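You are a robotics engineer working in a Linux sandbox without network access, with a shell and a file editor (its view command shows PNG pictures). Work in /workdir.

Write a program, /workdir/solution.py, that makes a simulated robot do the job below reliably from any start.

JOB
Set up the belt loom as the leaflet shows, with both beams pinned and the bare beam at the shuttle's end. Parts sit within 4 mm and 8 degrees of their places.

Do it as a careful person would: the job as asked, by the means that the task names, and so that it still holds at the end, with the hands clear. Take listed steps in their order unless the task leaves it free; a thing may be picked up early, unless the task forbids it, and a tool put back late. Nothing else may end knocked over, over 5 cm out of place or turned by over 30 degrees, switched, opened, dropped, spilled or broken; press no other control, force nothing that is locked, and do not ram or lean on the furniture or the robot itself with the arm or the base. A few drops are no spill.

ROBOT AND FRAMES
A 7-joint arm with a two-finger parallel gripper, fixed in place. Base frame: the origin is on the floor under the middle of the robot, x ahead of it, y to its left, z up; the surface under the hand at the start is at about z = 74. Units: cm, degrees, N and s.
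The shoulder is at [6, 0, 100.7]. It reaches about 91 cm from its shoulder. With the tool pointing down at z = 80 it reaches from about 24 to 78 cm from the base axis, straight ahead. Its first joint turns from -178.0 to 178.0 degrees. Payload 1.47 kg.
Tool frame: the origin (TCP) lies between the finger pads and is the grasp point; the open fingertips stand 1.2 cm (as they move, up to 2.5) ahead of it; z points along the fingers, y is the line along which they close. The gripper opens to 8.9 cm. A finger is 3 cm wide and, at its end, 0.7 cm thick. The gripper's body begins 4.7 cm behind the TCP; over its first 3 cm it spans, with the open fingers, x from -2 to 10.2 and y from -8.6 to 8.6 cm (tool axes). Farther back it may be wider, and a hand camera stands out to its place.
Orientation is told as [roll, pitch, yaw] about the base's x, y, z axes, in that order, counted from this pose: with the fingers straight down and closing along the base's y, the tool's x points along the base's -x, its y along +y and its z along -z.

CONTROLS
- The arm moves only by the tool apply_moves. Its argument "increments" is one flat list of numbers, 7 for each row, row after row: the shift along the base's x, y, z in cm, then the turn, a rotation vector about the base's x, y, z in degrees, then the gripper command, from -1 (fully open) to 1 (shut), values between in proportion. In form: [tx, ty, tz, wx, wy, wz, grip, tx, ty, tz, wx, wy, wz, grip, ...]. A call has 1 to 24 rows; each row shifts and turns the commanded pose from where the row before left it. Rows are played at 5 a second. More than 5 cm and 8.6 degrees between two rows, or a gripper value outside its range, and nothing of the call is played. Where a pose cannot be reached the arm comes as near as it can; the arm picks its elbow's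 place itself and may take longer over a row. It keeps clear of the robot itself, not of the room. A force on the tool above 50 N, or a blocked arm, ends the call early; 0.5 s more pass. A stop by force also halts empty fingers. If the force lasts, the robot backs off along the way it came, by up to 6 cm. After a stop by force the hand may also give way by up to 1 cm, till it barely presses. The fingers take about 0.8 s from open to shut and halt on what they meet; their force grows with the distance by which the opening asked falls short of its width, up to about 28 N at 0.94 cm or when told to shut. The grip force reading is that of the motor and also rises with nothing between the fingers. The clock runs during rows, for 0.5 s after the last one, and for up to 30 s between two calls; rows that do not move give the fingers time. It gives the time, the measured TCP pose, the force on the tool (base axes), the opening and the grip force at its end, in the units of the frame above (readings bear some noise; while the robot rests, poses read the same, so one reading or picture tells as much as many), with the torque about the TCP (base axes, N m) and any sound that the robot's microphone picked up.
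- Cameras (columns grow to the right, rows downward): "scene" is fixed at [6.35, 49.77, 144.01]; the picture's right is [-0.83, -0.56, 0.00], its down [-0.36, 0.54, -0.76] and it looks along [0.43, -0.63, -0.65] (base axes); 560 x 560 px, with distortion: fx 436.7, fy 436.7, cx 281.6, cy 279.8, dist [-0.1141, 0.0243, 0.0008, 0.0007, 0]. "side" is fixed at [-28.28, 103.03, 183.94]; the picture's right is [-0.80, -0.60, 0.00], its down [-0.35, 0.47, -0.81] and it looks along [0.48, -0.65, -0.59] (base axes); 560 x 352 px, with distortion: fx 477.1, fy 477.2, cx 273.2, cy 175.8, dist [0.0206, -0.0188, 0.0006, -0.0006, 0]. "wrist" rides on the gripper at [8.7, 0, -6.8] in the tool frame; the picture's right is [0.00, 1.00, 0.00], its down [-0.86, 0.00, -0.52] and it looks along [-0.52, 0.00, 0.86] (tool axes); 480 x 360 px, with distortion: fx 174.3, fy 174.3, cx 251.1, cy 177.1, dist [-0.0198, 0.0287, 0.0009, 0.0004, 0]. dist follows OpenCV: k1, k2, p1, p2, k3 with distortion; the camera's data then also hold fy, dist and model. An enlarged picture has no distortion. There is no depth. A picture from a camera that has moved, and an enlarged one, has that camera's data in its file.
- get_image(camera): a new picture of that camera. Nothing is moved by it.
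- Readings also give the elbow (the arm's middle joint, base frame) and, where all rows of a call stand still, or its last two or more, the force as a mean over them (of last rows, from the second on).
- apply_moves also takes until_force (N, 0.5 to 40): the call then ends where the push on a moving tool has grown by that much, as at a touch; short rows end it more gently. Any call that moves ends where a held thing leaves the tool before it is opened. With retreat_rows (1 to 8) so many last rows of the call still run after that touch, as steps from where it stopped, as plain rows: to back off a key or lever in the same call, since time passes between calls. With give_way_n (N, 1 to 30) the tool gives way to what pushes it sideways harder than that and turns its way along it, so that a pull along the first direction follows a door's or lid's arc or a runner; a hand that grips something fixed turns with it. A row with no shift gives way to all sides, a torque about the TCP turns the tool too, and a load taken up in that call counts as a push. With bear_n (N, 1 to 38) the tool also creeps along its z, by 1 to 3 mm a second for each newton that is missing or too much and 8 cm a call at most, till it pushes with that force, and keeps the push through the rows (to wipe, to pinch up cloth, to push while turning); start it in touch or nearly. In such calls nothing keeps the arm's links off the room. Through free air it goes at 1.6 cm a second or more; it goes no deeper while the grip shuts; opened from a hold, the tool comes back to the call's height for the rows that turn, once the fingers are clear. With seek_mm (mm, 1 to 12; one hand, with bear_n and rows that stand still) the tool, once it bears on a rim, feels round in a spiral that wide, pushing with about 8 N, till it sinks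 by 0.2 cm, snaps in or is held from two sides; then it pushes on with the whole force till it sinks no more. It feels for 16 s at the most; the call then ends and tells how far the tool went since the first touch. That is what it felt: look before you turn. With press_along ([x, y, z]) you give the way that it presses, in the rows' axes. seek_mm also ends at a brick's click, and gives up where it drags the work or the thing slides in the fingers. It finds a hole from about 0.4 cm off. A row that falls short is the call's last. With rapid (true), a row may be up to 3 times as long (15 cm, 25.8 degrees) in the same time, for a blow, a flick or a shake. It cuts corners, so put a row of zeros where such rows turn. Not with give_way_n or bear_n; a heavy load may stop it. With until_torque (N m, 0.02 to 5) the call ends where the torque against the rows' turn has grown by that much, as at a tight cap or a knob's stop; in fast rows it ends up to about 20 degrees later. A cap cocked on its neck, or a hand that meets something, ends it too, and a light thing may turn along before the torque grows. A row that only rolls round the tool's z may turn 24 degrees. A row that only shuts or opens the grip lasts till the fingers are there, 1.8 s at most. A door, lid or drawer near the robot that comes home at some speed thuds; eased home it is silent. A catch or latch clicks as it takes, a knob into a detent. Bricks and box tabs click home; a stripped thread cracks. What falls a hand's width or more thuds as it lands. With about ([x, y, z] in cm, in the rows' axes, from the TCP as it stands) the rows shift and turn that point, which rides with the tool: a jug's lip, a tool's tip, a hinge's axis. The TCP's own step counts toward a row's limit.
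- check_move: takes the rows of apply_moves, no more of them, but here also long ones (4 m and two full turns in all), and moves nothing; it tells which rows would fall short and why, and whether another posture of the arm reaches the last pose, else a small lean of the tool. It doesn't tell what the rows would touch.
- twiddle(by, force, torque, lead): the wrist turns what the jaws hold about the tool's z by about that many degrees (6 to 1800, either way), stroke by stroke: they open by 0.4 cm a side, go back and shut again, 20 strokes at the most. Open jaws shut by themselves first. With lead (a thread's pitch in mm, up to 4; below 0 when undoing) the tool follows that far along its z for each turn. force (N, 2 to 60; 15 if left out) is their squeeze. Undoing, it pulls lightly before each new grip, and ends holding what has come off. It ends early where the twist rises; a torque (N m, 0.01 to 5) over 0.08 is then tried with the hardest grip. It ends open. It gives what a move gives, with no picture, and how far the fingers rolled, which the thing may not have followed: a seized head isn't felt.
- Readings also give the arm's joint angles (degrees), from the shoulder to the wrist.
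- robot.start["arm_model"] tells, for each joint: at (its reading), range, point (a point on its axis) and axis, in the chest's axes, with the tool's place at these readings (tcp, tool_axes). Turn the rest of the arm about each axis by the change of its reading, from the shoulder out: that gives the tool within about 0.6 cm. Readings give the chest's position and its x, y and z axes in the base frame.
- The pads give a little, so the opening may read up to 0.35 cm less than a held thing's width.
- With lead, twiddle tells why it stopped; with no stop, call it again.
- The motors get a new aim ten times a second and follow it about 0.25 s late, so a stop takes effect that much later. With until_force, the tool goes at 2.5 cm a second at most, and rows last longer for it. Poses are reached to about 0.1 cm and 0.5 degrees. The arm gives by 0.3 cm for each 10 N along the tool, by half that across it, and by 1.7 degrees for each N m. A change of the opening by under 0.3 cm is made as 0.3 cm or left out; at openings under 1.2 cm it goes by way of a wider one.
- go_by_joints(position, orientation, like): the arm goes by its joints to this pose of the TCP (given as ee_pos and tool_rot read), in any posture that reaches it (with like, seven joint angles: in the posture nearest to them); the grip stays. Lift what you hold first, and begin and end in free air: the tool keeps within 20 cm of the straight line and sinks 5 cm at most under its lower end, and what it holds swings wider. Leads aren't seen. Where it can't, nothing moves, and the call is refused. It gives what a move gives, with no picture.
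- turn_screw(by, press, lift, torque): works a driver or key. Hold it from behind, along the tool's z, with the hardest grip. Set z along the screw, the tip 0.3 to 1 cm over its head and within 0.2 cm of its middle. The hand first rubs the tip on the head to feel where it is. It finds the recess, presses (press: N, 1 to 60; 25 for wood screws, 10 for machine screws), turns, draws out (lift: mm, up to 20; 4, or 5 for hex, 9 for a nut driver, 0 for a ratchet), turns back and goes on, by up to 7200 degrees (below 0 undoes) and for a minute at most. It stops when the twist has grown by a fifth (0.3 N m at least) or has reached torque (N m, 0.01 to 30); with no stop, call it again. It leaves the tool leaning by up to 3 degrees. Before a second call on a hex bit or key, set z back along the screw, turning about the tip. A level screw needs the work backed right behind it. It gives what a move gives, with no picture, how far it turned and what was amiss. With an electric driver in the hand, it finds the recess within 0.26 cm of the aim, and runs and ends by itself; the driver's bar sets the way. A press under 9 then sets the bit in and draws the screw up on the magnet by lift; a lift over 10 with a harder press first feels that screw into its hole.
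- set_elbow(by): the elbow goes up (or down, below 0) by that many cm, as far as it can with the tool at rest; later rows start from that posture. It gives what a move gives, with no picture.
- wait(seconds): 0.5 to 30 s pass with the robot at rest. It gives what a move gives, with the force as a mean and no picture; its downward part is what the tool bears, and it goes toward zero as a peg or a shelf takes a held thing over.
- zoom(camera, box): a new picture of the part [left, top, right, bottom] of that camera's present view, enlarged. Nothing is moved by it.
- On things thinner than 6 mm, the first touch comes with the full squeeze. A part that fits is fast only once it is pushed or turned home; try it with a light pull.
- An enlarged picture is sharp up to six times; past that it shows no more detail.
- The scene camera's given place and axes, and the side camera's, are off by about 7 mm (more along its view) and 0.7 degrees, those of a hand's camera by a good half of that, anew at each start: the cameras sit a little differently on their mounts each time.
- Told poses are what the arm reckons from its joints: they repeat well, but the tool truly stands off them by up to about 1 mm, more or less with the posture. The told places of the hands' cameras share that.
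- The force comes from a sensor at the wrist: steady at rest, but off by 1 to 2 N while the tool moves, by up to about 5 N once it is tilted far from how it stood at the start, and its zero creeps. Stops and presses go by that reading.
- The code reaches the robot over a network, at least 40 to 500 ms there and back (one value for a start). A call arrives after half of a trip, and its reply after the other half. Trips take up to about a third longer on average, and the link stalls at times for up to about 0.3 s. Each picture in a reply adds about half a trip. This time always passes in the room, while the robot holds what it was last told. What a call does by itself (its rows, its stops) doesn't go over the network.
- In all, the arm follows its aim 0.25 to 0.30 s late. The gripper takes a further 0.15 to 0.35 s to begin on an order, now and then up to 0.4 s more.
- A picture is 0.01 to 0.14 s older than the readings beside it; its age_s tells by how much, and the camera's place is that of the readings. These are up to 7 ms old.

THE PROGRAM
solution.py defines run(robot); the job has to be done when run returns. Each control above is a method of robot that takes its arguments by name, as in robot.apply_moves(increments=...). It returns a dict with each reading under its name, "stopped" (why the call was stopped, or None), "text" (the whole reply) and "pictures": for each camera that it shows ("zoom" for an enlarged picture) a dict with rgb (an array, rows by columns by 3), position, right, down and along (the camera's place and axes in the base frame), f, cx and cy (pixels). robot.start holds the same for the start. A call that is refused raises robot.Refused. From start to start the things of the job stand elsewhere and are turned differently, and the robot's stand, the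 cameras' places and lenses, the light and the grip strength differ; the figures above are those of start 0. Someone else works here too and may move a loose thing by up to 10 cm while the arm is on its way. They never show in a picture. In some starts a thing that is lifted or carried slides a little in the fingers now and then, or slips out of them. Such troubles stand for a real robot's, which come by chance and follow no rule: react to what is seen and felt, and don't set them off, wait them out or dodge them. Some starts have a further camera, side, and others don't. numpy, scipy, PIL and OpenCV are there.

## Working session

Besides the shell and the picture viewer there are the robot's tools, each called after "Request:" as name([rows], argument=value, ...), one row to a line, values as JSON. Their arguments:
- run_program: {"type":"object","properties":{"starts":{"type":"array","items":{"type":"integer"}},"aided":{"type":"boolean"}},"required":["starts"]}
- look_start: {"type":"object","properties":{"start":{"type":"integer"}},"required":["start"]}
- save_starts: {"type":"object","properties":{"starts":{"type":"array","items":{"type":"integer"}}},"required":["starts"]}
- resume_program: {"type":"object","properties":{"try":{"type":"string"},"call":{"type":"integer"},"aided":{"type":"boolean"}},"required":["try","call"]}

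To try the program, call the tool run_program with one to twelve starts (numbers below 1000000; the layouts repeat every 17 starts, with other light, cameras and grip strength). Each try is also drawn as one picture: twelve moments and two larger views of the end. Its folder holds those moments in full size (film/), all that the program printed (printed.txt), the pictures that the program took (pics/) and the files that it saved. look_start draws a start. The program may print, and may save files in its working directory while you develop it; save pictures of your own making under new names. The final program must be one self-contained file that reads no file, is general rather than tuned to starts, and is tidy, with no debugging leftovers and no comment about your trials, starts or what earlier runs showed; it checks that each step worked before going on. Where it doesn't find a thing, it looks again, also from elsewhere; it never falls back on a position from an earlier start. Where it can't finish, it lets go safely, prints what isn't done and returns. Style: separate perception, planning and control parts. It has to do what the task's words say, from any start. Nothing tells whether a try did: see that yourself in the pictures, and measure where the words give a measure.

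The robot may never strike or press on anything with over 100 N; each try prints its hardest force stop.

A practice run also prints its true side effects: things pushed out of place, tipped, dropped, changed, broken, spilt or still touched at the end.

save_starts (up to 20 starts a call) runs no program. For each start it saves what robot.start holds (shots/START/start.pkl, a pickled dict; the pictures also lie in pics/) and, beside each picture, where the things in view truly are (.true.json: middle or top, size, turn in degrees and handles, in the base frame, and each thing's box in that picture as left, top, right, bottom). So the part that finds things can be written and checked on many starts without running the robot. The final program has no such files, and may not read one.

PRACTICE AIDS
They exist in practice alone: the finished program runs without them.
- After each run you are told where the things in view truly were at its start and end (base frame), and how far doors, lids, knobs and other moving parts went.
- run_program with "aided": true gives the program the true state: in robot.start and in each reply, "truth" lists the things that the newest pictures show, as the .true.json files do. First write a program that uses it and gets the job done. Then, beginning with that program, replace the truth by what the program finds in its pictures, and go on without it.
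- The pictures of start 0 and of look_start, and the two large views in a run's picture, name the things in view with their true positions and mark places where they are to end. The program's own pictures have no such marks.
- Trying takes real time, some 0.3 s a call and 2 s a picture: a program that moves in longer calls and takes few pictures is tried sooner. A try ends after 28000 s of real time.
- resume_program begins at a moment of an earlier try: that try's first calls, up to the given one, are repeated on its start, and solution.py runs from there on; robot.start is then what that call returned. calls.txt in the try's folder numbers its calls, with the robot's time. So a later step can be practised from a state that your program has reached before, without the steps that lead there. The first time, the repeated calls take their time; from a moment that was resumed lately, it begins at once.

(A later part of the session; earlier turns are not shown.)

```bash
cd /workdir && ls && wc -l src/* && cat build.py
```

```text
build.py
dev
keep
mont.py
pics
runs
shots
solution.py
src
start0
  235 src/00_head.py
  217 src/10_kit.py
  752 src/20_perception.py
  364 src/30_planning.py
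  429 src/40_control.py
 1997 total
import glob,sys
s=''.join(open(f).read() for f in sorted(glob.glob('/workdir/src/*.py')))
if 'final' in sys.argv: s=''.join(l for l in s.splitlines(True) if not l.rstrip().endswith('# DEV'))
else:
    s+=open('/workdir/dev/tail.py').read()
    for a in sys.argv[1:]: s+=open(a).read()
open('/workdir/solution.py','w').write(s); compile(s,'solution.py','exec'); print(len(s.splitlines()),'lines')
```

```bash
cd /workdir && cat src/00_head.py src/10_kit.py
```

```text
"""Sets up the belt loom in the leaflet's order.

Units are centimetres, degrees and newtons; a pose is a 4 x 4 matrix. The file has five parts:
geometry, the kit (shapes and places), perception, planning and control.
"""
import contextlib
import itertools
from collections import Counter, namedtuple
from functools import cached_property, lru_cache

import cv2
import numpy as np
from scipy import ndimage
from scipy.linalg import block_diag
from scipy.spatial.transform import Rotation


# ======================================================================================
# Geometry
# ======================================================================================

UP = np.array([0.0, 0.0, 1.0])


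def frame(at=(0, 0, 0), turn=(0, 0, 0)):
    """The pose at a point, turned by a rotation vector."""
    pose = np.eye(4)
    pose[:3, :3] = cv2.Rodrigues(np.radians(np.array(turn, float)))[0]
    pose[:3, 3] = at
    return pose


def yawed(angle):
    return frame(turn=(0, 0, angle))


def raised(pose, height):
    return frame((0, 0, height)) @ pose


def nudged(pose, step):
    """The pose shifted by step[:3] and turned about its own origin by step[3:]."""
    moved = frame(turn=step[3:]) @ pose
    moved[:3, 3] = pose[:3, 3] + step[:3]
    return moved


def unrolled(pose):
    """The pose turned about its own y until its x is level."""
    return pose @ frame(turn=(0, np.degrees(np.arctan2(pose[2, 0], pose[2, 2])), 0))


def difference(pose, other):
    """The step that nudges other onto pose."""
    turn = Rotation.from_matrix(pose[:3, :3] @ other[:3, :3].T).as_rotvec(degrees=True)
    return np.r_[pose[:3, 3] - other[:3, 3], turn]


def apart(pose, other):
    """How far apart two poses are, with ten degrees counted as one centimetre."""
    return length(difference(pose, other) * (1, 1, 1, 0.1, 0.1, 0.1))


def inverse(pose):
    back = np.eye(4)
    back[:3, :3] = pose[:3, :3].T
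    back[:3, 3] = -pose[:3, 3] @ pose[:3, :3]
    return back


def carry(pose, points):
    return points @ pose[:3, :3].T + pose[:3, 3]


def length(vectors):
    return np.sqrt(np.einsum('...i,...i', vectors, vectors))


def unit(vectors):
    return vectors / np.maximum(length(vectors), 1e-12)[..., None]


def angle_between(a, b):
    return np.degrees(np.arccos(np.clip(unit(a) @ unit(b), -1, 1)))


def rectangle(half_x, half_y, cut=0.0):
    if cut:
        half = [[half_x - cut, -half_y], [half_x, cut - half_y],
                [half_x, half_y - cut], [half_x - cut, half_y]]
    else:
        half = [[half_x, -half_y], [half_x, half_y]]
    return np.vstack([half, np.negative(half)]).astype(float)


def circle(radius):
    angles = np.linspace(0, 2 * np.pi, 24, endpoint=False)
    return 1.003 * radius * np.c_[np.cos(angles), np.sin(angles)]


class Solid:
    """A convex solid lofted through outlines, given as (height, outline) from bottom to top.

    Without a material it stands for the chamfered mouth of a hole, which only shows its rims.
    """

    def __init__(self, material, outlines, pose=np.eye(4)):
        self.material = material
        rings = np.array([carry(pose, np.c_[ring, np.full(len(ring), z)]) for z, ring in outlines])
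        self.rings = rings
        self.corners = rings.reshape(-1, 3)
        following = np.roll(rings, -1, axis=1)
        sides = unit(np.cross(following[:-1] - rings[:-1], rings[1:] - rings[:-1]))
        cap = np.broadcast_to(pose[:3, 2], (1,) + rings.shape[1:])
        if material is None:
            faces = np.concatenate([-sides, cap])
            edges = [[rings], [following], [faces], [faces]]
        else:
            faces = np.concatenate([-cap, sides, cap])
            edges = [[rings, rings[:-1]], [following, rings[1:]],
                     [faces[:-1], sides], [faces[1:], np.roll(sides, 1, axis=1)]]
        self.edges = [np.concatenate(column).reshape(-1, 3) for column in edges]
        self.normals = np.vstack([sides.reshape(-1, 3), -pose[:3, 2], pose[:3, 2]])
        anchors = np.vstack([rings[:-1].reshape(-1, 3), rings[0, 0], rings[-1, 0]])
        self.offsets = np.sum(self.normals * anchors, axis=1)
        self.centre = self.corners.mean(axis=0)
        self.radius = length(self.corners - self.centre).max()

    def hides(self, points, eye, skin=0.03):
        """Which of the points lie in the solid or behind it, as seen from the eye."""
        hidden = length(np.cross(unit(points - eye), self.centre - eye)) < self.radius
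        if hidden.any():
            start = points[hidden] @ self.normals.T - self.offsets + skin
            end = self.normals @ eye - self.offsets + skin
            with np.errstate(all='ignore'):
                crossing = start / (start - end)
            enters = np.where(start > 0, np.where(end > 0, 2, crossing), 0).max(axis=1)
            leaves = np.where((start <= 0) & (end > 0), crossing, 1).min(axis=1)
            hidden[hidden] = enters < leaves
        return hidden

    def gap(self, points):
        """How far outside the solid each point lies at the least."""
        return (points @ self.normals.T - self.offsets).max(axis=1)

    def skin(self, spacing):
        """Points spread over the surface."""
        def divided(start, end):
            count = int(np.ceil(length(end - start).max() / spacing))
            return np.linspace(start, end, count + 1)

        ends = [np.broadcast_to(ring.mean(axis=0), ring.shape) for ring in self.rings[[0, -1]]]
        rings = [ends[0], *self.rings, ends[1]]
        points = np.vstack([divided(ring, np.roll(ring, -1, axis=0)).reshape(-1, 3)
                            for lower, upper in zip(rings, rings[1:])
                            for ring in divided(lower, upper)])
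        points = np.vstack([self.corners, points])
        cells = np.round(points / spacing).astype(int)
        return points[np.unique(cells, axis=0, return_index=True)[1]]


def box(material, x, y, z, pose=np.eye(4)):
    """A box between the given limits."""
    outline = rectangle(abs(x[1] - x[0]) / 2, abs(y[1] - y[0]) / 2) + [np.mean(x), np.mean(y)]
    return Solid(material, [(min(z), outline), (max(z), outline)], pose)


def slab(material, half_x, half_y, half_z, cut=0.0, chamfer=0.1, at=(0, 0, 0)):
    """A block with a chamfered top and, if wanted, cut corners."""
    full = rectangle(half_x, half_y, cut)
    top = rectangle(half_x - chamfer, half_y - chamfer, cut and cut - 0.586 * chamfer)
    return Solid(material, [(-half_z, full), (half_z - chamfer, full), (half_z, top)], frame(at))


def roller(material, radius, start, end, chamfer=0.0, height=0.0):
    """A cylinder along y."""
    start, end = sorted((start, end))
    rings = [(start + chamfer, circle(radius)), (end - chamfer, circle(radius))]
    if chamfer:
        rings = [(start, circle(radius - chamfer)), *rings, (end, circle(radius - chamfer))]
    return Solid(material, rings, frame((0, 0, height), (-90, 0, 0)))


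def mouth(throat, rim, at, depth=0.12):
    return Solid(None, [(-depth, throat), (0, rim)], frame(at))


class Shape:
    """A union of convex solids, with points sampled along their edges."""

    def __init__(self, solids, spacing=0.15):
        self.solids = [solid for solid in solids if solid.material is not None]
        self.corners = np.vstack([solid.corners for solid in self.solids])
        self.radius = length(self.corners).max()
        self.materials = {solid.material for solid in self.solids}
        start, end, left, right = map(np.vstack, zip(*(solid.edges for solid in solids)))
        counts = np.maximum(1, np.round(length(end - start) / spacing).astype(int))
        edge = np.repeat(np.arange(len(start)), counts)
        share = np.concatenate([(np.arange(count) + 0.5) / count for count in counts])
        self.points = start[edge] + share[:, None] * (end - start)[edge]
        self.spans = ((end - start) / counts[:, None])[edge]
        self.faces = left[edge], right[edge]
        self.on_rim = np.all(left == right, axis=1)[edge]
        self.crease = np.sqrt(np.clip(1 - np.sum(left * right, axis=1), 0, 1))[edge]
        self.crease[self.on_rim] = 1
        self.made_of = np.repeat([solid.material or 0 for solid in solids],
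                                 [len(solid.edges[0]) for solid in solids])[edge]

    @cached_property
    def skin(self):
        """Points spread over the surface, and the material at each."""
        skins = [solid.skin(0.4) for solid in self.solids]
        materials = [solid.material for solid in self.solids]
        return np.vstack(skins), np.repeat(materials, [len(skin) for skin in skins])

    def hides(self, points, eye):
        hidden = np.zeros(len(points), bool)
        for solid in self.solids:
            hidden[~hidden] = solid.hides(points[~hidden], eye)
        return hidden

    def gap(self, points):
        return np.min([solid.gap(points) for solid in self.solids], axis=0)

    def edges_seen_from(self, eye):
        """The edge points that show from the eye, and how plainly each should show (0 to 1)."""
        towards = unit(eye - self.points)
        left, right = (np.sum(towards * normals, axis=1) > 0 for normals in self.faces)
        plainness = np.where(left != right, 1.0, left * self.crease * (self.crease > 0.25))
        seen = np.flatnonzero(plainness)
        lifted = self.points[seen] + 0.6 * self.on_rim[seen, None] * towards[seen]
        seen = seen[~self.hides(lifted, eye)]
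        return seen, plainness[seen]



# ======================================================================================
# The kit: what the things look like, how they rest, how they are held and where they go
# ======================================================================================

TABLE_TOP = 74.0
FINGERTIP = 2.5
UPRIGHT = (0, 0, 0)
PAINT, OAK, WALNUT, GREY, WHITE, RED, GREEN, BRASS, ANY = (1 << bit for bit in range(9))


def post_shape(height, slot):
    def section(inner, outer):
        return rectangle((outer - inner) / 2, 1.1) + [(inner + outer) / 2, 0]

    top, full = height / 2, section(slot / 2, 1.24)
    prong = [(top - 2.2, full), (top - 0.3, full), (top, section(slot / 2 + 0.2, 1.16))]
    return Shape([box(OAK, (-1.24, 1.24), (-1.1, 1.1), (1.6 - top, top - 2.2)),
                  box(OAK, (-0.8, 0.8), (-0.8, 0.8), (-top, 1.6 - top)),
                  *(Solid(OAK, prong, yawed(side)) for side in (0, 180))])


def beam_shape(drum):
    solids = list(drum)
    for side in (-1, 1):
        solids += [roller(OAK, 0.6, side * 3.4, side * 6.2),
                   slab(OAK, 1.2, 1.4, 1.2, at=(0, side * 7.6, 0)),
                   mouth(circle(0.45), circle(0.6), (0, side * 7.8, 1.2), 0.15)]
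    return Shape(solids)


def warp_drum():
    return [roller(RED, 1.12, -0.9, 0.9),
            *(roller(material, 1.12, side * start, side * end) for side in (-1, 1)
              for material, start, end in ((ANY, 0.9, 2.15), (RED, 2.15, 3.4)))]


def rod_shape():
    return Shape([*(roller(OAK, 0.72, side * 6.2, side * 7.3, 0.15) for side in (-1, 1)),
                  *(roller(OAK, 0.4, side * 3.2, side * 6.2) for side in (-1, 1)),
                  roller(ANY, 0.72, -3.2, 3.2)])


def pin_shape():
    shaft = [(-4.3, circle(0.2)), (-3.9, circle(0.4)), (2.5, circle(0.4))]
    head = [(2.5, circle(0.8)), (3.9, circle(0.8)), (4.3, circle(0.6))]
    return Shape([Solid(BRASS, head), Solid(BRASS, shaft)])


def shuttle_shape():
    return Shape([roller(GREEN, 0.8, -2.8, 2.8, height=0.37),
                  slab(OAK, 1.4, 5.0, 0.9, 0.6, 0.2, (0, 0, -0.26))])


def sockets(xs, ys):
    return [mouth(rectangle(0.835, 0.835), rectangle(0.952, 0.952), (x, y, 1.3))
            for x in xs for y in ys]


def base_shape():
    return Shape([slab(WALNUT, 16.5, 9.5, 1.3, 0.5),
                  *sockets((-13.5, -2.5, 13.5), (-4.8, 4.8)),
                  *(mouth(circle(0.49), circle(0.612), (x, -7.8, 1.3)) for x in (-13.5, 13.5)),
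                  mouth(rectangle(1.49, 5.09, 0.65), rectangle(1.615, 5.22, 0.73), (5.5, 0, 1.3))])


def leaflet_shape():
    return Shape([box(WHITE, (-21, 21), (-14.85, 14.85), (-0.03, 0.03), frame(turn=(60, 0, 0)))], 0.5)


class Kind:
    """A sort of thing.

    rests: the turns by which it may lie on a flat top, the handiest first.
    lookalikes: the turns of its own after which it looks nearly the same.
    symmetry: the smallest turn about its own z after which it looks just the same.
    """

    def __init__(self, name, shape, count=1, rests=(UPRIGHT,), lookalikes=(), symmetry=180):
        self.name, self.shape, self.count = name, shape, count
        self.palette = sum(shape.materials - {ANY})
        self.rests = [frame(turn=turn) for turn in rests]
        self.lookalikes = np.array([frame(turn=turn) for turn in (UPRIGHT, *lookalikes)])
        self.twins = np.array([yawed(angle) for angle in range(0, 360, symmetry)])

    def resting(self, turn, surface=TABLE_TOP):
        """The height of its middle where it lies on a surface, turned like that."""
        return surface - (self.shape.corners @ turn[2, :3]).min()

    def twin_nearest(self, pose, other):
        """Of the poses that look like this one, the one that is turned most like the other."""
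        twins = pose @ self.twins
        return twins[np.argmax(np.sum(twins[:, :3, :3] * other[:3, :3], axis=(1, 2)))]

    def mismatch(self, pose, other):
        """The distance and the angle between two poses of it."""
        step = difference(self.twin_nearest(pose, other), other)
        return length(step[:3]), length(step[3:])


def post_kind(name, height, slot, count):
    return Kind(name, post_shape(height, slot), count, [UPRIGHT, (90, 0, 0), (0, 90, 0)],
                [(0, 0, 90), (180, 0, 0), 180 * unit(np.array([1, 1, 0]))])


def beam_kind(name, drum):
    return Kind(name, beam_shape(drum), 1, [UPRIGHT, (0, 90, 0)], [(0, roll, 0) for roll in (90, 180, 270)])


BASE = Kind('loom base', base_shape(), lookalikes=[(0, 0, 180)], symmetry=360)
LEAFLET = Kind('leaflet', leaflet_shape(), symmetry=360)
POST_RACK = Kind('post rack', Shape([slab(GREY, 8.5, 5.5, 1.3, 0.2), *sockets((-6, 0, 6), (-3, 3))]))
PIN_RACK = Kind('pin rack', Shape([slab(GREY, 4.25, 8.5, 1.8, 0.2)]))
RED_BEAM = beam_kind('red warp beam', warp_drum())
BARE_BEAM = beam_kind('bare beam', [roller(OAK, 1.04, -3.4, 3.4, 0.15)])
SHUTTLE = Kind('shuttle', shuttle_shape(), 1, [UPRIGHT, (90, 0, 0), (0, 90, 0), (0, 152, 0)])
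ROD = Kind('heddle rod', rod_shape())
TALL_POST = post_kind('tall post', 11.6, 0.92, 2)
SHORT_POST = post_kind('short post', 7.6, 1.32, 4)
PIN = Kind('pin', pin_shape(), 2, [(86.5, 0, 0)], symmetry=3)
POSTS = (TALL_POST, SHORT_POST)
BEAMS = (RED_BEAM, BARE_BEAM)
STANDS = (BASE, POST_RACK, PIN_RACK)
PARTS = (*BEAMS, SHUTTLE, ROD, *POSTS, PIN)
KINDS = (BASE, LEAFLET, POST_RACK, PIN_RACK, *PARTS)

# A place that a stand has for a part, in the stand's frame.
Berth = namedtuple('Berth', 'stand kind pose')
LOOM = [Berth(BASE, SHUTTLE, frame((5.5, 0, 1.86))),
        *(Berth(BASE, SHORT_POST, frame((x, y, 3.5))) for x in (-13.5, 13.5) for y in (-4.8, 4.8)),
        *(Berth(BASE, TALL_POST, frame((-2.5, y, 5.5))) for y in (-4.8, 4.8)),
        Berth(BASE, RED_BEAM, frame((-13.5, 0, 5.7))),
        Berth(BASE, BARE_BEAM, frame((13.5, 0, 5.7))),
        *(Berth(BASE, PIN, frame((x, -7.8, 4.4))) for x in (-13.5, 13.5)),
        Berth(BASE, ROD, frame((-2.5, 0, 9.5)))]
RACKED = [*(Berth(POST_RACK, kind, frame((x, y, z), (0, 0, yaw)))
            for kind, z in ((SHORT_POST, 3.5), (TALL_POST, 5.5))
            for x in (-6, 0, 6) for y in (-3, 3) for yaw in (0, 90)),
          *(Berth(PIN_RACK, PIN, frame((x, y, 3.1))) for x in (-2.5, 2.5) for y in (-3, 3)),
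          *(Berth(PIN_RACK, ROD, frame((x, 0, 2.15))) for x in (-1.5, 1.5))]

# How far off its seat a part that is home may be seen: along and about the seat's axes.
# A beam may be rolled, as its pin rights it.
PLAY = {SHUTTLE: (0.25, 0.25, 0.22, 2.5, 5, 3),
        **dict.fromkeys(POSTS, (0.3, 0.3, 0.35, 4, 4, 6)),
        **dict.fromkeys(BEAMS, (0.3, 0.5, 0.25, 2.5, 24, 2)),
        PIN: (0.45, 0.45, 0.3, 5, 5, 5),
        ROD: (0.3, 0.5, 0.25, 3, 5, 3)}

# How a part is held and put in, with the best choices first.
#   holds: its widths, each with a cost, the places where the pads may meet it (y and z in its
#       own frame) and the turns of the hand that span it (about z, then about y).
#   depths: how far the fingertips may reach past that place.
#   tilts: how the hand may lean about the closing line.
#   entry: how far above its seat it first meets the loom.
#   skews: turns of its own by which the closing fingers may square it up, if nothing else will do.
Handling = namedtuple('Handling', 'holds depths tilts entry skews', defaults=[()])
Hold = namedtuple('Hold', 'width cost places turns')
LAST_RESORT = 40
SLIGHT_TILTS = (0, 8, 16, 24, 32)
ALL_TILTS = (0, 10, 20, 30, 45, 60, 75, 90)


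def along(*places):
    return [(y, 0) for y in places]


def spanning(spins=(90, 270), rolls=(0,)):
    return list(itertools.product(spins, rolls))


def post_handling(*heights):
    places = [(0, z) for z in heights]
    return Handling([Hold(2.48, 0, places, spanning()), Hold(2.2, 4, places, spanning((0, 180)))],
                    (1.3, 0.6, -0.2), ALL_TILTS, 1.5, [(0, 0, -20), (0, 0, 20)])


def beam_handling(width):
    return Handling([Hold(width, 0, along(0, 1.8, -1.8), spanning(rolls=range(-135, 136, 15))),
                     Hold(2.4, LAST_RESORT, along(7.6, -7.6), spanning(rolls=(-90, 0, 90)))],
                    (0.85, 0.3), SLIGHT_TILTS, 2.8)


HANDLING = {
    SHUTTLE: Handling([Hold(2.8, 0, along(0, 1.5, -1.5, 3, -3), spanning(rolls=(0, 180))),
                       Hold(2.3, 4, along(0, 1.5, -1.5, 3, -3), spanning(rolls=(-90, 90)))],
                      (0.45, 0.1), ALL_TILTS, 0.6, [(0, -20, 0), (0, 20, 0)]),
    SHORT_POST: post_handling(1, 1.9, 2.7, 0, -1.4),
    TALL_POST: post_handling(3, 3.9, 4.7, 1.5, -1, -3.4),
    RED_BEAM: beam_handling(2.24),
    BARE_BEAM: beam_handling(2.08),
    PIN: Handling([Hold(1.6, 0, [(0, 3.4)], spanning(range(0, 360, 15))),
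                   Hold(0.8, LAST_RESORT, [(0, 0), (0, -2.5)], spanning(range(0, 360, 15)))],
                  (0.4, 0.1, -0.25, -0.6), ALL_TILTS, 6.8),
    ROD: Handling([Hold(1.44, 0, along(0, 1.5, -1.5), spanning(rolls=(0, -20, 20))),
                   Hold(1.44, LAST_RESORT, along(6.75, -6.75), spanning())],
                  (0.55, 0.3, 0.05), SLIGHT_TILTS, 2.5)}


@lru_cache(maxsize=None)
def fingers(opening):
    """The two fingers with their knuckles, in the tool's frame."""
    def section(side, thickness):
        return rectangle(1.55, thickness / 2) + [0, side * (opening + thickness) / 2]

    knuckle = 5.4 - 0.14 * opening
    pieces = ([(1.0, 0.7), (FINGERTIP, 0.7)], [(-1.5, 1.4), (1.0, 1.4)],
              [(-9.0, knuckle), (-3.8, knuckle), (-1.5, 1.4)])
    return Kind('fingers', Shape([Solid(ANY, [(z, section(side, thickness)) for z, thickness in piece])
                                  for side in (-1, 1) for piece in pieces], 5.0))


PALM = np.vstack([solid.skin(1.0) for solid in (
    Solid(ANY, [(-30, rectangle(4.5, 5.5, 2)), (-7.5, rectangle(4.5, 5.5, 2)), (-4.3, rectangle(2.5, 5.5, 1))]),
    box(ANY, (-6.3, -3.4), (-2.2, 2.2), (-13, -7.5)),
    box(ANY, (3, 11.5), (-2.6, 2.6), (-11, -4.3)))])
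```

```bash
cd /workdir && sed -n 1,400p src/20_perception.py
```

```text
# ======================================================================================
# Perception
# ======================================================================================

# Limits of warmth (red over blue), tint (magenta over green) and brightness, all as natural
# logarithms and counted from the table's paint as the same camera sees it.
COLOURS = {PAINT: ((-0.3, -0.2, -0.7), (0.3, 0.2, 0.5)),
           OAK: ((0.75, -0.05, -2.2), (1.7, 0.46, 1.0)),
           WALNUT: ((0.74, 0.47, -2.2), (1.4, 0.85, 0.5)),
           GREY: ((0.45, 0.33, -1.8), (0.76, 0.58, 0.25)),
           WHITE: ((0.3, 0.25, -0.4), (0.72, 0.55, 2.0)),
           RED: ((1.0, 1.05, -3.0), (3.0, 3.0, 0.5)),
           GREEN: ((-0.3, -1.3, -2.0), (0.72, -0.12, 0.3)),
           BRASS: ((0.8, -1.2, -1.8), (2.8, 0.2, 2.0))}


class Body:
    """A thing of a known kind at an estimated pose."""

    def __init__(self, kind, pose):
        self.kind, self.shape, self.pose = kind, kind.shape, pose
        self.support = 0.0

    @property
    def centre(self):
        return self.pose[:3, 3]

    @property
    def corners(self):
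        return carry(self.pose, self.shape.corners)

    def hides(self, points, eye):
        hidden = length(np.cross(unit(points - eye), self.centre - eye)) < self.shape.radius
        if hidden.any():
            back = inverse(self.pose)
            hidden[hidden] = self.shape.hides(carry(back, points[hidden]), carry(back, eye))
        return hidden

    def gap(self, points):
        return self.shape.gap(carry(inverse(self.pose), points))

    def underlies(self, points):
        return self.gap(points * (1 - UP) + self.centre * UP) < 0

    def near(self, other, margin=0.0):
        return length(self.centre - other.centre) < self.shape.radius + other.shape.radius + margin

    def clashes(self, others, share=0.1):
        """Whether more than a share of it would be inside one of the others."""
        points = carry(self.pose, probes(self.shape)[0])
        return any(self.near(other) and np.mean(other.gap(points) < 0) > share for other in others)


def shades(rgb):
    """Warmth, tint and brightness at each pixel."""
    red, green, blue = cv2.split(np.log(cv2.GaussianBlur(np.float32(rgb), (0, 0), 1) + 4))
    return np.dstack([red - blue, red + blue - 2 * green, green])


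def told_pose(picture):
    pose = frame(picture['position'])
    axes = np.column_stack([picture[name] for name in ('right', 'down', 'along')])
    pose[:3, :3] = Rotation.from_matrix(axes).as_matrix()
    return pose


class Camera:
    """The hand camera's lens, its colour cast, and (as pose) how it sits off its told place."""

    def __init__(self, picture, tool):
        self.mount = inverse(tool) @ told_pose(picture)
        self.size = np.array(picture['rgb'].shape[1::-1])
        self.lens = np.array([[picture['f'], 0, picture['cx']],
                              [0, picture.get('fy', picture['f']), picture['cy']], [0, 0, 1]])
        self.distortion = np.array(picture.get('dist', np.zeros(5)), float)
        self.pose = np.eye(4)
        self.paint = np.zeros(3)

    def box_round(self, points, tool):
        """The part of the picture that shows the points, with the tool at the given pose."""
        local = carry(inverse(tool @ self.mount @ self.pose), points)
        local[:, 2] = np.maximum(local[:, 2], 0.5 * length(local[:, :2]))
        pixels = cv2.projectPoints(local, np.zeros(3), np.zeros(3), self.lens, self.distortion)[0][:, 0]
        low, high = np.clip([pixels.min(axis=0), pixels.max(axis=0)], 0, self.size)
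        half = self.size / 2 * np.clip(((high - low + 16) / self.size).max(), 1 / 5, 1)
        middle = np.clip((low + high) / 2, half, self.size - half)
        return [round(value) for value in (*(middle - half), *(middle + half))]

    def balance(self, views):
        """Take the table's blue-green paint as the reference for all colours."""
        pixels = np.vstack([shades(view.rgb)[::4, ::4].reshape(-1, 3) for view in views])
        warmth, tint, brightness = pixels.T
        painted = (warmth + tint < -0.4) & (abs(warmth - tint) < 0.5) & (brightness > 3.6)
        if painted.any():
            self.paint = np.median(pixels[painted], axis=0)


class View:
    """A picture without distortion, with the told pose of its camera and what rode in front of it."""

    def __init__(self, camera, picture, screens=()):
        self.camera, self.rgb, self.screens = camera, picture['rgb'], list(screens)
        self.focal, self.middle = picture['f'], np.array([picture['cx'], picture['cy']])
        self.size = np.array(self.rgb.shape[1::-1])
        self.pose = told_pose(picture)
        self.blurs = {}

    @property
    def true_pose(self):
        return self.pose @ self.camera.pose

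    @cached_property
    def materials(self):
        """At each pixel one bit for each material that it could show."""
        relative = shades(self.rgb) - np.float32(self.camera.paint)
        bits = np.full(self.rgb.shape[:2], ANY, np.uint16)
        for material, limits in COLOURS.items():
            mask = cv2.inRange(relative, *limits)
            bits[(mask if material == PAINT else cv2.dilate(mask, None)) > 0] |= material
        return bits

    def materials_at(self, points):
        """The materials that show in line with each point; none where it is out of the picture."""
        return self.sample(self.materials, points)

    def sample(self, image, points):
        pixels = self.project(points)[0] + 0.5
        inside = np.all((pixels > 0) & (pixels < self.size), axis=1)
        columns, rows = pixels[inside].astype(int).T
        values = np.zeros((len(points), *image.shape[2:]), image.dtype)
        values[inside] = image[rows, columns]
        return values

    def silhouette(self, bodies):
        mask = np.zeros(self.rgb.shape[:2], np.uint8)
        for body in bodies:
            for solid in body.shape.solids:
                pixels = np.clip(self.project(carry(body.pose, solid.corners))[0], -3e4, 3e4)
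                cv2.fillConvexPoly(mask, cv2.convexHull(np.int32(pixels)), 1)
        return mask

    def ignore(self, body):
        """Leave out the part of the picture that shows a carried body."""
        self.screens.append(body)
        self.materials[cv2.dilate(self.silhouette([body]), np.ones((15, 15))) > 0] = 0

    def blurred(self, scale):
        """The picture smoothed, with its shadows brightened."""
        if scale not in self.blurs:
            self.blurs[scale] = cv2.GaussianBlur(22 * np.sqrt(np.float32(self.rgb) + 12), (0, 0), 0.7 * scale)
        return self.blurs[scale]

    def edge_maps(self, blur):
        """For each of eight directions across, how near each pixel is to an edge."""
        slopes = [cv2.Sobel(self.blurred(2), cv2.CV_32F, *order) / 4 for order in ((1, 0), (0, 1))]
        grid = np.float32(np.dstack(np.meshgrid(*map(np.arange, self.size))))
        whole = np.hypot(*map(length, slopes))
        maps = []
        for angle in np.arange(8) * np.pi / 8:
            across = np.float32([np.cos(angle), np.sin(angle)])
            contrast = length(across[0] * slopes[0] + across[1] * slopes[1])
            beside = np.maximum(*(cv2.remap(contrast, grid + step, None, cv2.INTER_LINEAR) for step in (across, -across)))
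            ridges = (contrast > beside) * (contrast > 0.93 * whole) * np.clip((contrast - 1) / 6, 0, 1)
            widened = cv2.dilate(np.float32(ridges), np.ones((2 * blur + 1,) * 2))
            maps.append(cv2.GaussianBlur(widened, (0, 0), blur))
        return np.array(maps)

    def project(self, points):
        """The pixels of the points, and their depths."""
        local = carry(inverse(self.true_pose), points)
        depths = np.maximum(local[:, 2], 1e-3)
        return self.focal * local[:, :2] / depths[:, None] + self.middle, depths

    def showing(self, points, screens, limit):
        """The indices of the points that are in the picture and behind none of the screens.

        They are thinned out to about the limit; the second result says by what factor.
        """
        pixels, _ = self.project(points)
        shown = np.flatnonzero(np.all((pixels > 3) & (pixels < self.size - 4), axis=1))
        stride = 1 + len(shown) // limit
        shown = shown[::stride]
        for screen in (*self.screens, *screens):
            shown = shown[~screen.hides(points[shown], self.true_pose[:3, 3])]
        return shown, stride


def leverage(pull, points, pivot):
    """How a small shift and turn about the pivot moves the points along the pulls."""
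    return np.hstack([pull, np.radians(np.cross(points - pivot, pull))])


class Trace:
    """A body's edges laid over a view, with the contrast found on a line across each."""

    STEPS = 20
    CLOSE = 22

    def __init__(self, body, view, screens, reach):
        self.view = view
        shape, camera = body.shape, view.true_pose
        seen, plainness = shape.edges_seen_from(carry(inverse(body.pose), camera[:3, 3]))
        points = carry(body.pose, shape.points[seen])
        shown, stride = view.showing(points, [other for other in screens if other is not body], 700)
        self.count = len(shown)
        if not self.count:
            return
        self.points = points = points[shown]
        self.pixels, depths = view.project(points)
        along = view.project(points + shape.spans[seen[shown]] @ body.pose[:3, :3].T)[0] - self.pixels
        self.weights = plainness[shown] * length(along) * stride * depths / np.median(depths)
        self.across = unit(along)[:, ::-1] * [1, -1]
        outward = np.sum(self.across * (self.pixels - view.middle), axis=1)
        self.pull = np.c_[view.focal * self.across, -outward] / depths[:, None] @ camera[:3, :3].T
        self.gain = view.focal / np.median(depths)
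        self.reach = max(2.0, reach * self.gain)
        self.scale = int(np.ceil(2 * self.reach / self.STEPS))
        breadth = np.clip(length(along), 3 * self.scale, 8 + 3 * self.scale)
        palette = ANY if self.gain > self.CLOSE and reach < 0.2 else body.kind.palette
        self.contrast = self.measure(unit(along) * breadth[:, None], shape.made_of[seen[shown]] | palette)

    def measure(self, breadth, palette):
        """The change of colour at each step across, where one of the palette's colours is near."""
        offsets = np.arange(-self.STEPS - 2, self.STEPS + 3) * self.scale / 2
        lines = self.pixels[:, None] + offsets[:, None] * self.across[:, None]
        colours = np.mean([cv2.remap(self.view.blurred(self.scale), np.float32(lines + share * breadth[:, None]),
                                     None, cv2.INTER_LINEAR, borderMode=cv2.BORDER_REPLICATE)
                           for share in np.linspace(-0.5, 0.5, 5 if self.gain > self.CLOSE else 3)], axis=0)
        own = cv2.remap(self.view.materials, np.float32(lines), None, cv2.INTER_NEAREST) & np.uint16(palette[:, None])
        near = cv2.dilate(own, np.ones((1, 17), np.uint8))[:, 2:-2] > 0
        return near * length(colours[:, 4:] - colours[:, :-4]) / 2

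    def precision(self):
        """The weight of each point in a fit: two centimetres of edge count as one measurement."""
        return self.weights / (2 * self.gain) / ((0.015 * self.gain) ** 2 + (self.reach / 6) ** 2)

    def merit(self, shifts):
        """How much edge lies under the points for each column of shifts (pixels)."""
        strength = np.pad(self.contrast / (self.contrast + 8), ((0, 0), (1, 1)))
        steps = np.clip(2 * shifts / self.scale + self.STEPS + 1.5, 0, 2 * self.STEPS + 2)
        return self.weights @ np.take_along_axis(strength, steps.astype(int), axis=1)

    def nearest_edges(self):
        """How far across from each point the likeliest edge lies (pixels), and how clear it is."""
        before, here, after = self.contrast[:, :-2], self.contrast[:, 1:-1], self.contrast[:, 2:]
        offsets = np.arange(1 - self.STEPS, self.STEPS) * self.scale / 2
        peaks = (here > before) & (here >= after) & (here > 2) & (abs(offsets) < 1.5 * self.reach)
        best = np.argmax(peaks * np.sqrt(here) * np.exp(-2 * (offsets / self.reach) ** 2), axis=1)
        found, before, here, after = (values[np.arange(self.count), best]
                                      for values in (peaks, before, here, after))
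        fraction = (before - after) / np.minimum(before - 2 * here + after, -1e-6) / 2
        return found * (offsets[best] + fraction * self.scale / 2), found * np.minimum(here / 8, 1)


class Fit:
    """Fits poses to the edges in some views.

    spreads tells, for a body and if wanted for the camera, how far off its pose may be:
    three shifts and three turns, or a matrix whose columns are the ways in which it may be off.
    screens are the bodies that may hide something. riders are bodies that go along with the body.
    """

    def __init__(self, views, spreads, screens=(), riders=()):
        self.views, self.screens, self.riders = views, screens, riders
        self.free = list(spreads)
        self.priors = [thing.pose for thing in self.free]
        self.spread = block_diag(*(np.diag(s) if np.ndim(s) == 1 else s for s in spreads.values()))
        self.stiffness = np.linalg.inv(self.spread @ self.spread.T)

    def traces(self, reach):
        traces = (Trace(body, view, self.screens, reach)
                  for view in self.views for body in (self.free[0], *self.riders))
        return [trace for trace in traces if trace.count]

    def slopes(self, trace):
        """How a nudge of each pose moves the trace's points across their edges (pixels)."""
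        on_body = leverage(trace.pull, trace.points, self.free[0].centre)
        on_view = -leverage(trace.pull, trace.points, trace.view.true_pose[:3, 3])
        on_camera = on_view @ np.kron(np.eye(2), trace.view.pose[:3, :3])
        return np.hstack([on_body, on_camera][:len(self.free)])

    def move(self, step):
        back = inverse(self.free[0].pose)
        for thing, part in zip(self.free, step.reshape(-1, 6)):
            thing.pose = nudged(thing.pose, part)
        for rider in self.riders:
            rider.pose = self.free[0].pose @ back @ rider.pose

    def search(self, reach):
        """Try many poses within the spreads and move to the one that lies on the most edge."""
        traces = [(trace, np.float32(self.slopes(trace) @ self.spread)) for trace in self.traces(reach)]
        random = np.random.default_rng(0)
        best = np.zeros((len(self.spread), 1))
        for width, count in ((1.0, 400), (0.3, 150)):
            tries = np.float32(np.hstack([best, best + width * random.normal(size=(len(best), count))]))
            merit = sum(trace.merit(slopes @ tries) for trace, slopes in traces)
            best = tries[:, [np.argmax(merit * np.exp(-0.01 * np.sum(tries ** 2, axis=0)))]]
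        self.move(self.spread @ best)
        return self

    def refine(self, *reaches):
        """Draw the outlines onto the nearest edges, looking as far as each reach (cm) in turn."""
        for reach in reaches:
            traces = self.traces(reach)
            if not traces:
                break
            slopes = np.vstack([self.slopes(trace) for trace in traces])
            offsets, clearness = np.hstack([trace.nearest_edges() for trace in traces])
            tolerance = np.concatenate([np.full(trace.count, trace.reach / 2) for trace in traces])
            weights = clearness * np.concatenate([trace.precision() for trace in traces])
            drift = np.concatenate([difference(thing.pose, prior)
                                    for thing, prior in zip(self.free, self.priors)])
            step = np.zeros(len(drift))
            for _ in range(5):
                trust = weights / (1 + ((slopes @ step - offsets) / tolerance) ** 2) ** 2
                step = np.linalg.solve(slopes.T @ (trust[:, None] * slopes) + self.stiffness,
                                       slopes.T @ (trust * offsets) - self.stiffness @ drift)
            self.move(step)
        return self


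def scan(shape, view, turns, shifts, count=6):
    """Of all the given poses under all the given shifts, the few that lie on the most edge."""
    maps, found = view.edge_maps(2), []
    for pose in turns:
        seen, plainness = shape.edges_seen_from(carry(inverse(pose), view.true_pose[:3, 3]))
        shown, _ = view.showing(carry(pose, shape.points[seen]), [], 150)
        if len(shown) < 10:
            continue
        points, spans = shape.points[seen[shown]], shape.spans[seen[shown]]
        pixels, depths = view.project(carry(pose, points))
        along = view.project(carry(pose, points + spans))[0] - pixels
        directions = np.round(np.arctan2(along[:, 0], -along[:, 1]) * 8 / np.pi).astype(int) % 8
        weights = plainness[shown] * length(along) * depths ** 2
        pixels = view.project((carry(pose, points) + shifts[:, None]).reshape(-1, 3))[0]
        columns, rows = np.clip(pixels + 0.5, 0, view.size - 1).astype(int).T.reshape(2, len(shifts), -1)
        scores = maps[directions, rows, columns] @ weights / weights.sum()
        for _ in range(2):
            found.append((scores.max(), frame(shifts[scores.argmax()]) @ pose))
            scores[length(shifts - shifts[scores.argmax()]) < 0.4] = 0
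    return [pose for _, pose in sorted(found, key=lambda entry: -entry[0])[:count]]


def edge_support(body, views, screens):
    """The share of the body's edges that the views show where they should be."""
    found, expected = 0.0, 20.0
    for view in views:
        trace = Trace(body, view, screens, 0.04)
        if trace.count:
            offsets, clearness = trace.nearest_edges()
            found += trace.weights @ (np.sqrt(clearness) * np.exp(-2 * (offsets / trace.reach) ** 2))
            expected += trace.weights.sum()
    return found / expected


def colour_support(body, views, screens):
    """The share of the body's surface that shows in the right colour, for its worst material."""
    points, materials = body.shape.skin
    points = carry(body.pose, points)
    found, expected = np.zeros((2, len(points)))
    for view in views:
        shown, _ = view.showing(points, {body, *screens}, 500)
        found[shown] += view.materials_at(points[shown]) & materials[shown] > 0
        expected[shown] += 1
    doubt = 1 + 0.02 * expected.sum()
    return min((found[materials == material].sum() + doubt) / (expected[materials == material].sum() + doubt)
               for material in body.shape.materials)


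def hole_support(beam, views, screens):
    """Whether the faces of a beam's ends that should show holes do, and the others not (-1 to 1)."""
    rings = np.c_[np.vstack([circle(0.25), circle(0.85)]), np.zeros(48)]
    found, expected = 0.0, 0.05
    for view, roll, y in itertools.product(views, range(0, 360, 90), (-7.8, 7.8)):
        face = beam.pose @ frame(turn=(0, roll, 0)) @ frame((0, y, 1.2))
        weight = face[:3, 2] @ unit(view.true_pose[:3, 3] - face[:3, 3]) - 0.5
        if weight > 0 and len(view.showing(carry(face, rings), screens, 100)[0]) == len(rings):
            middle, rim = np.log(view.sample(view.rgb, carry(face, rings)) + 4.0).reshape(2, -1).mean(axis=1)
            found += weight * np.clip(2 * (rim - middle) - 1, -1, 1) * (-1 if roll % 180 else 1)
            expected += weight
    return found / expected


def support(body, views, screens):
    return edge_support(body, views, screens) * np.sqrt(colour_support(body, views, screens))


@lru_cache(maxsize=None)
def probes(shape):
    """Points just inside and just outside of a shape's edges."""
    depth = 0.35 if shape.radius < 9.5 else 1.2
    chosen = np.random.default_rng(0).permutation(np.flatnonzero(~shape.on_rim))
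    points, outward = shape.points[chosen], unit(sum(shape.faces)[chosen])
    inner, outer = points - depth * outward, points + (depth + 0.6) * outward
    plain = [solid for solid in shape.solids if solid.material != ANY]
    usable = (shape.gap(outer) > 0.5) & (np.min([solid.gap(points) for solid in plain], axis=0) < 0.01)
    return inner[usable][:160], outer[usable][:160]
```

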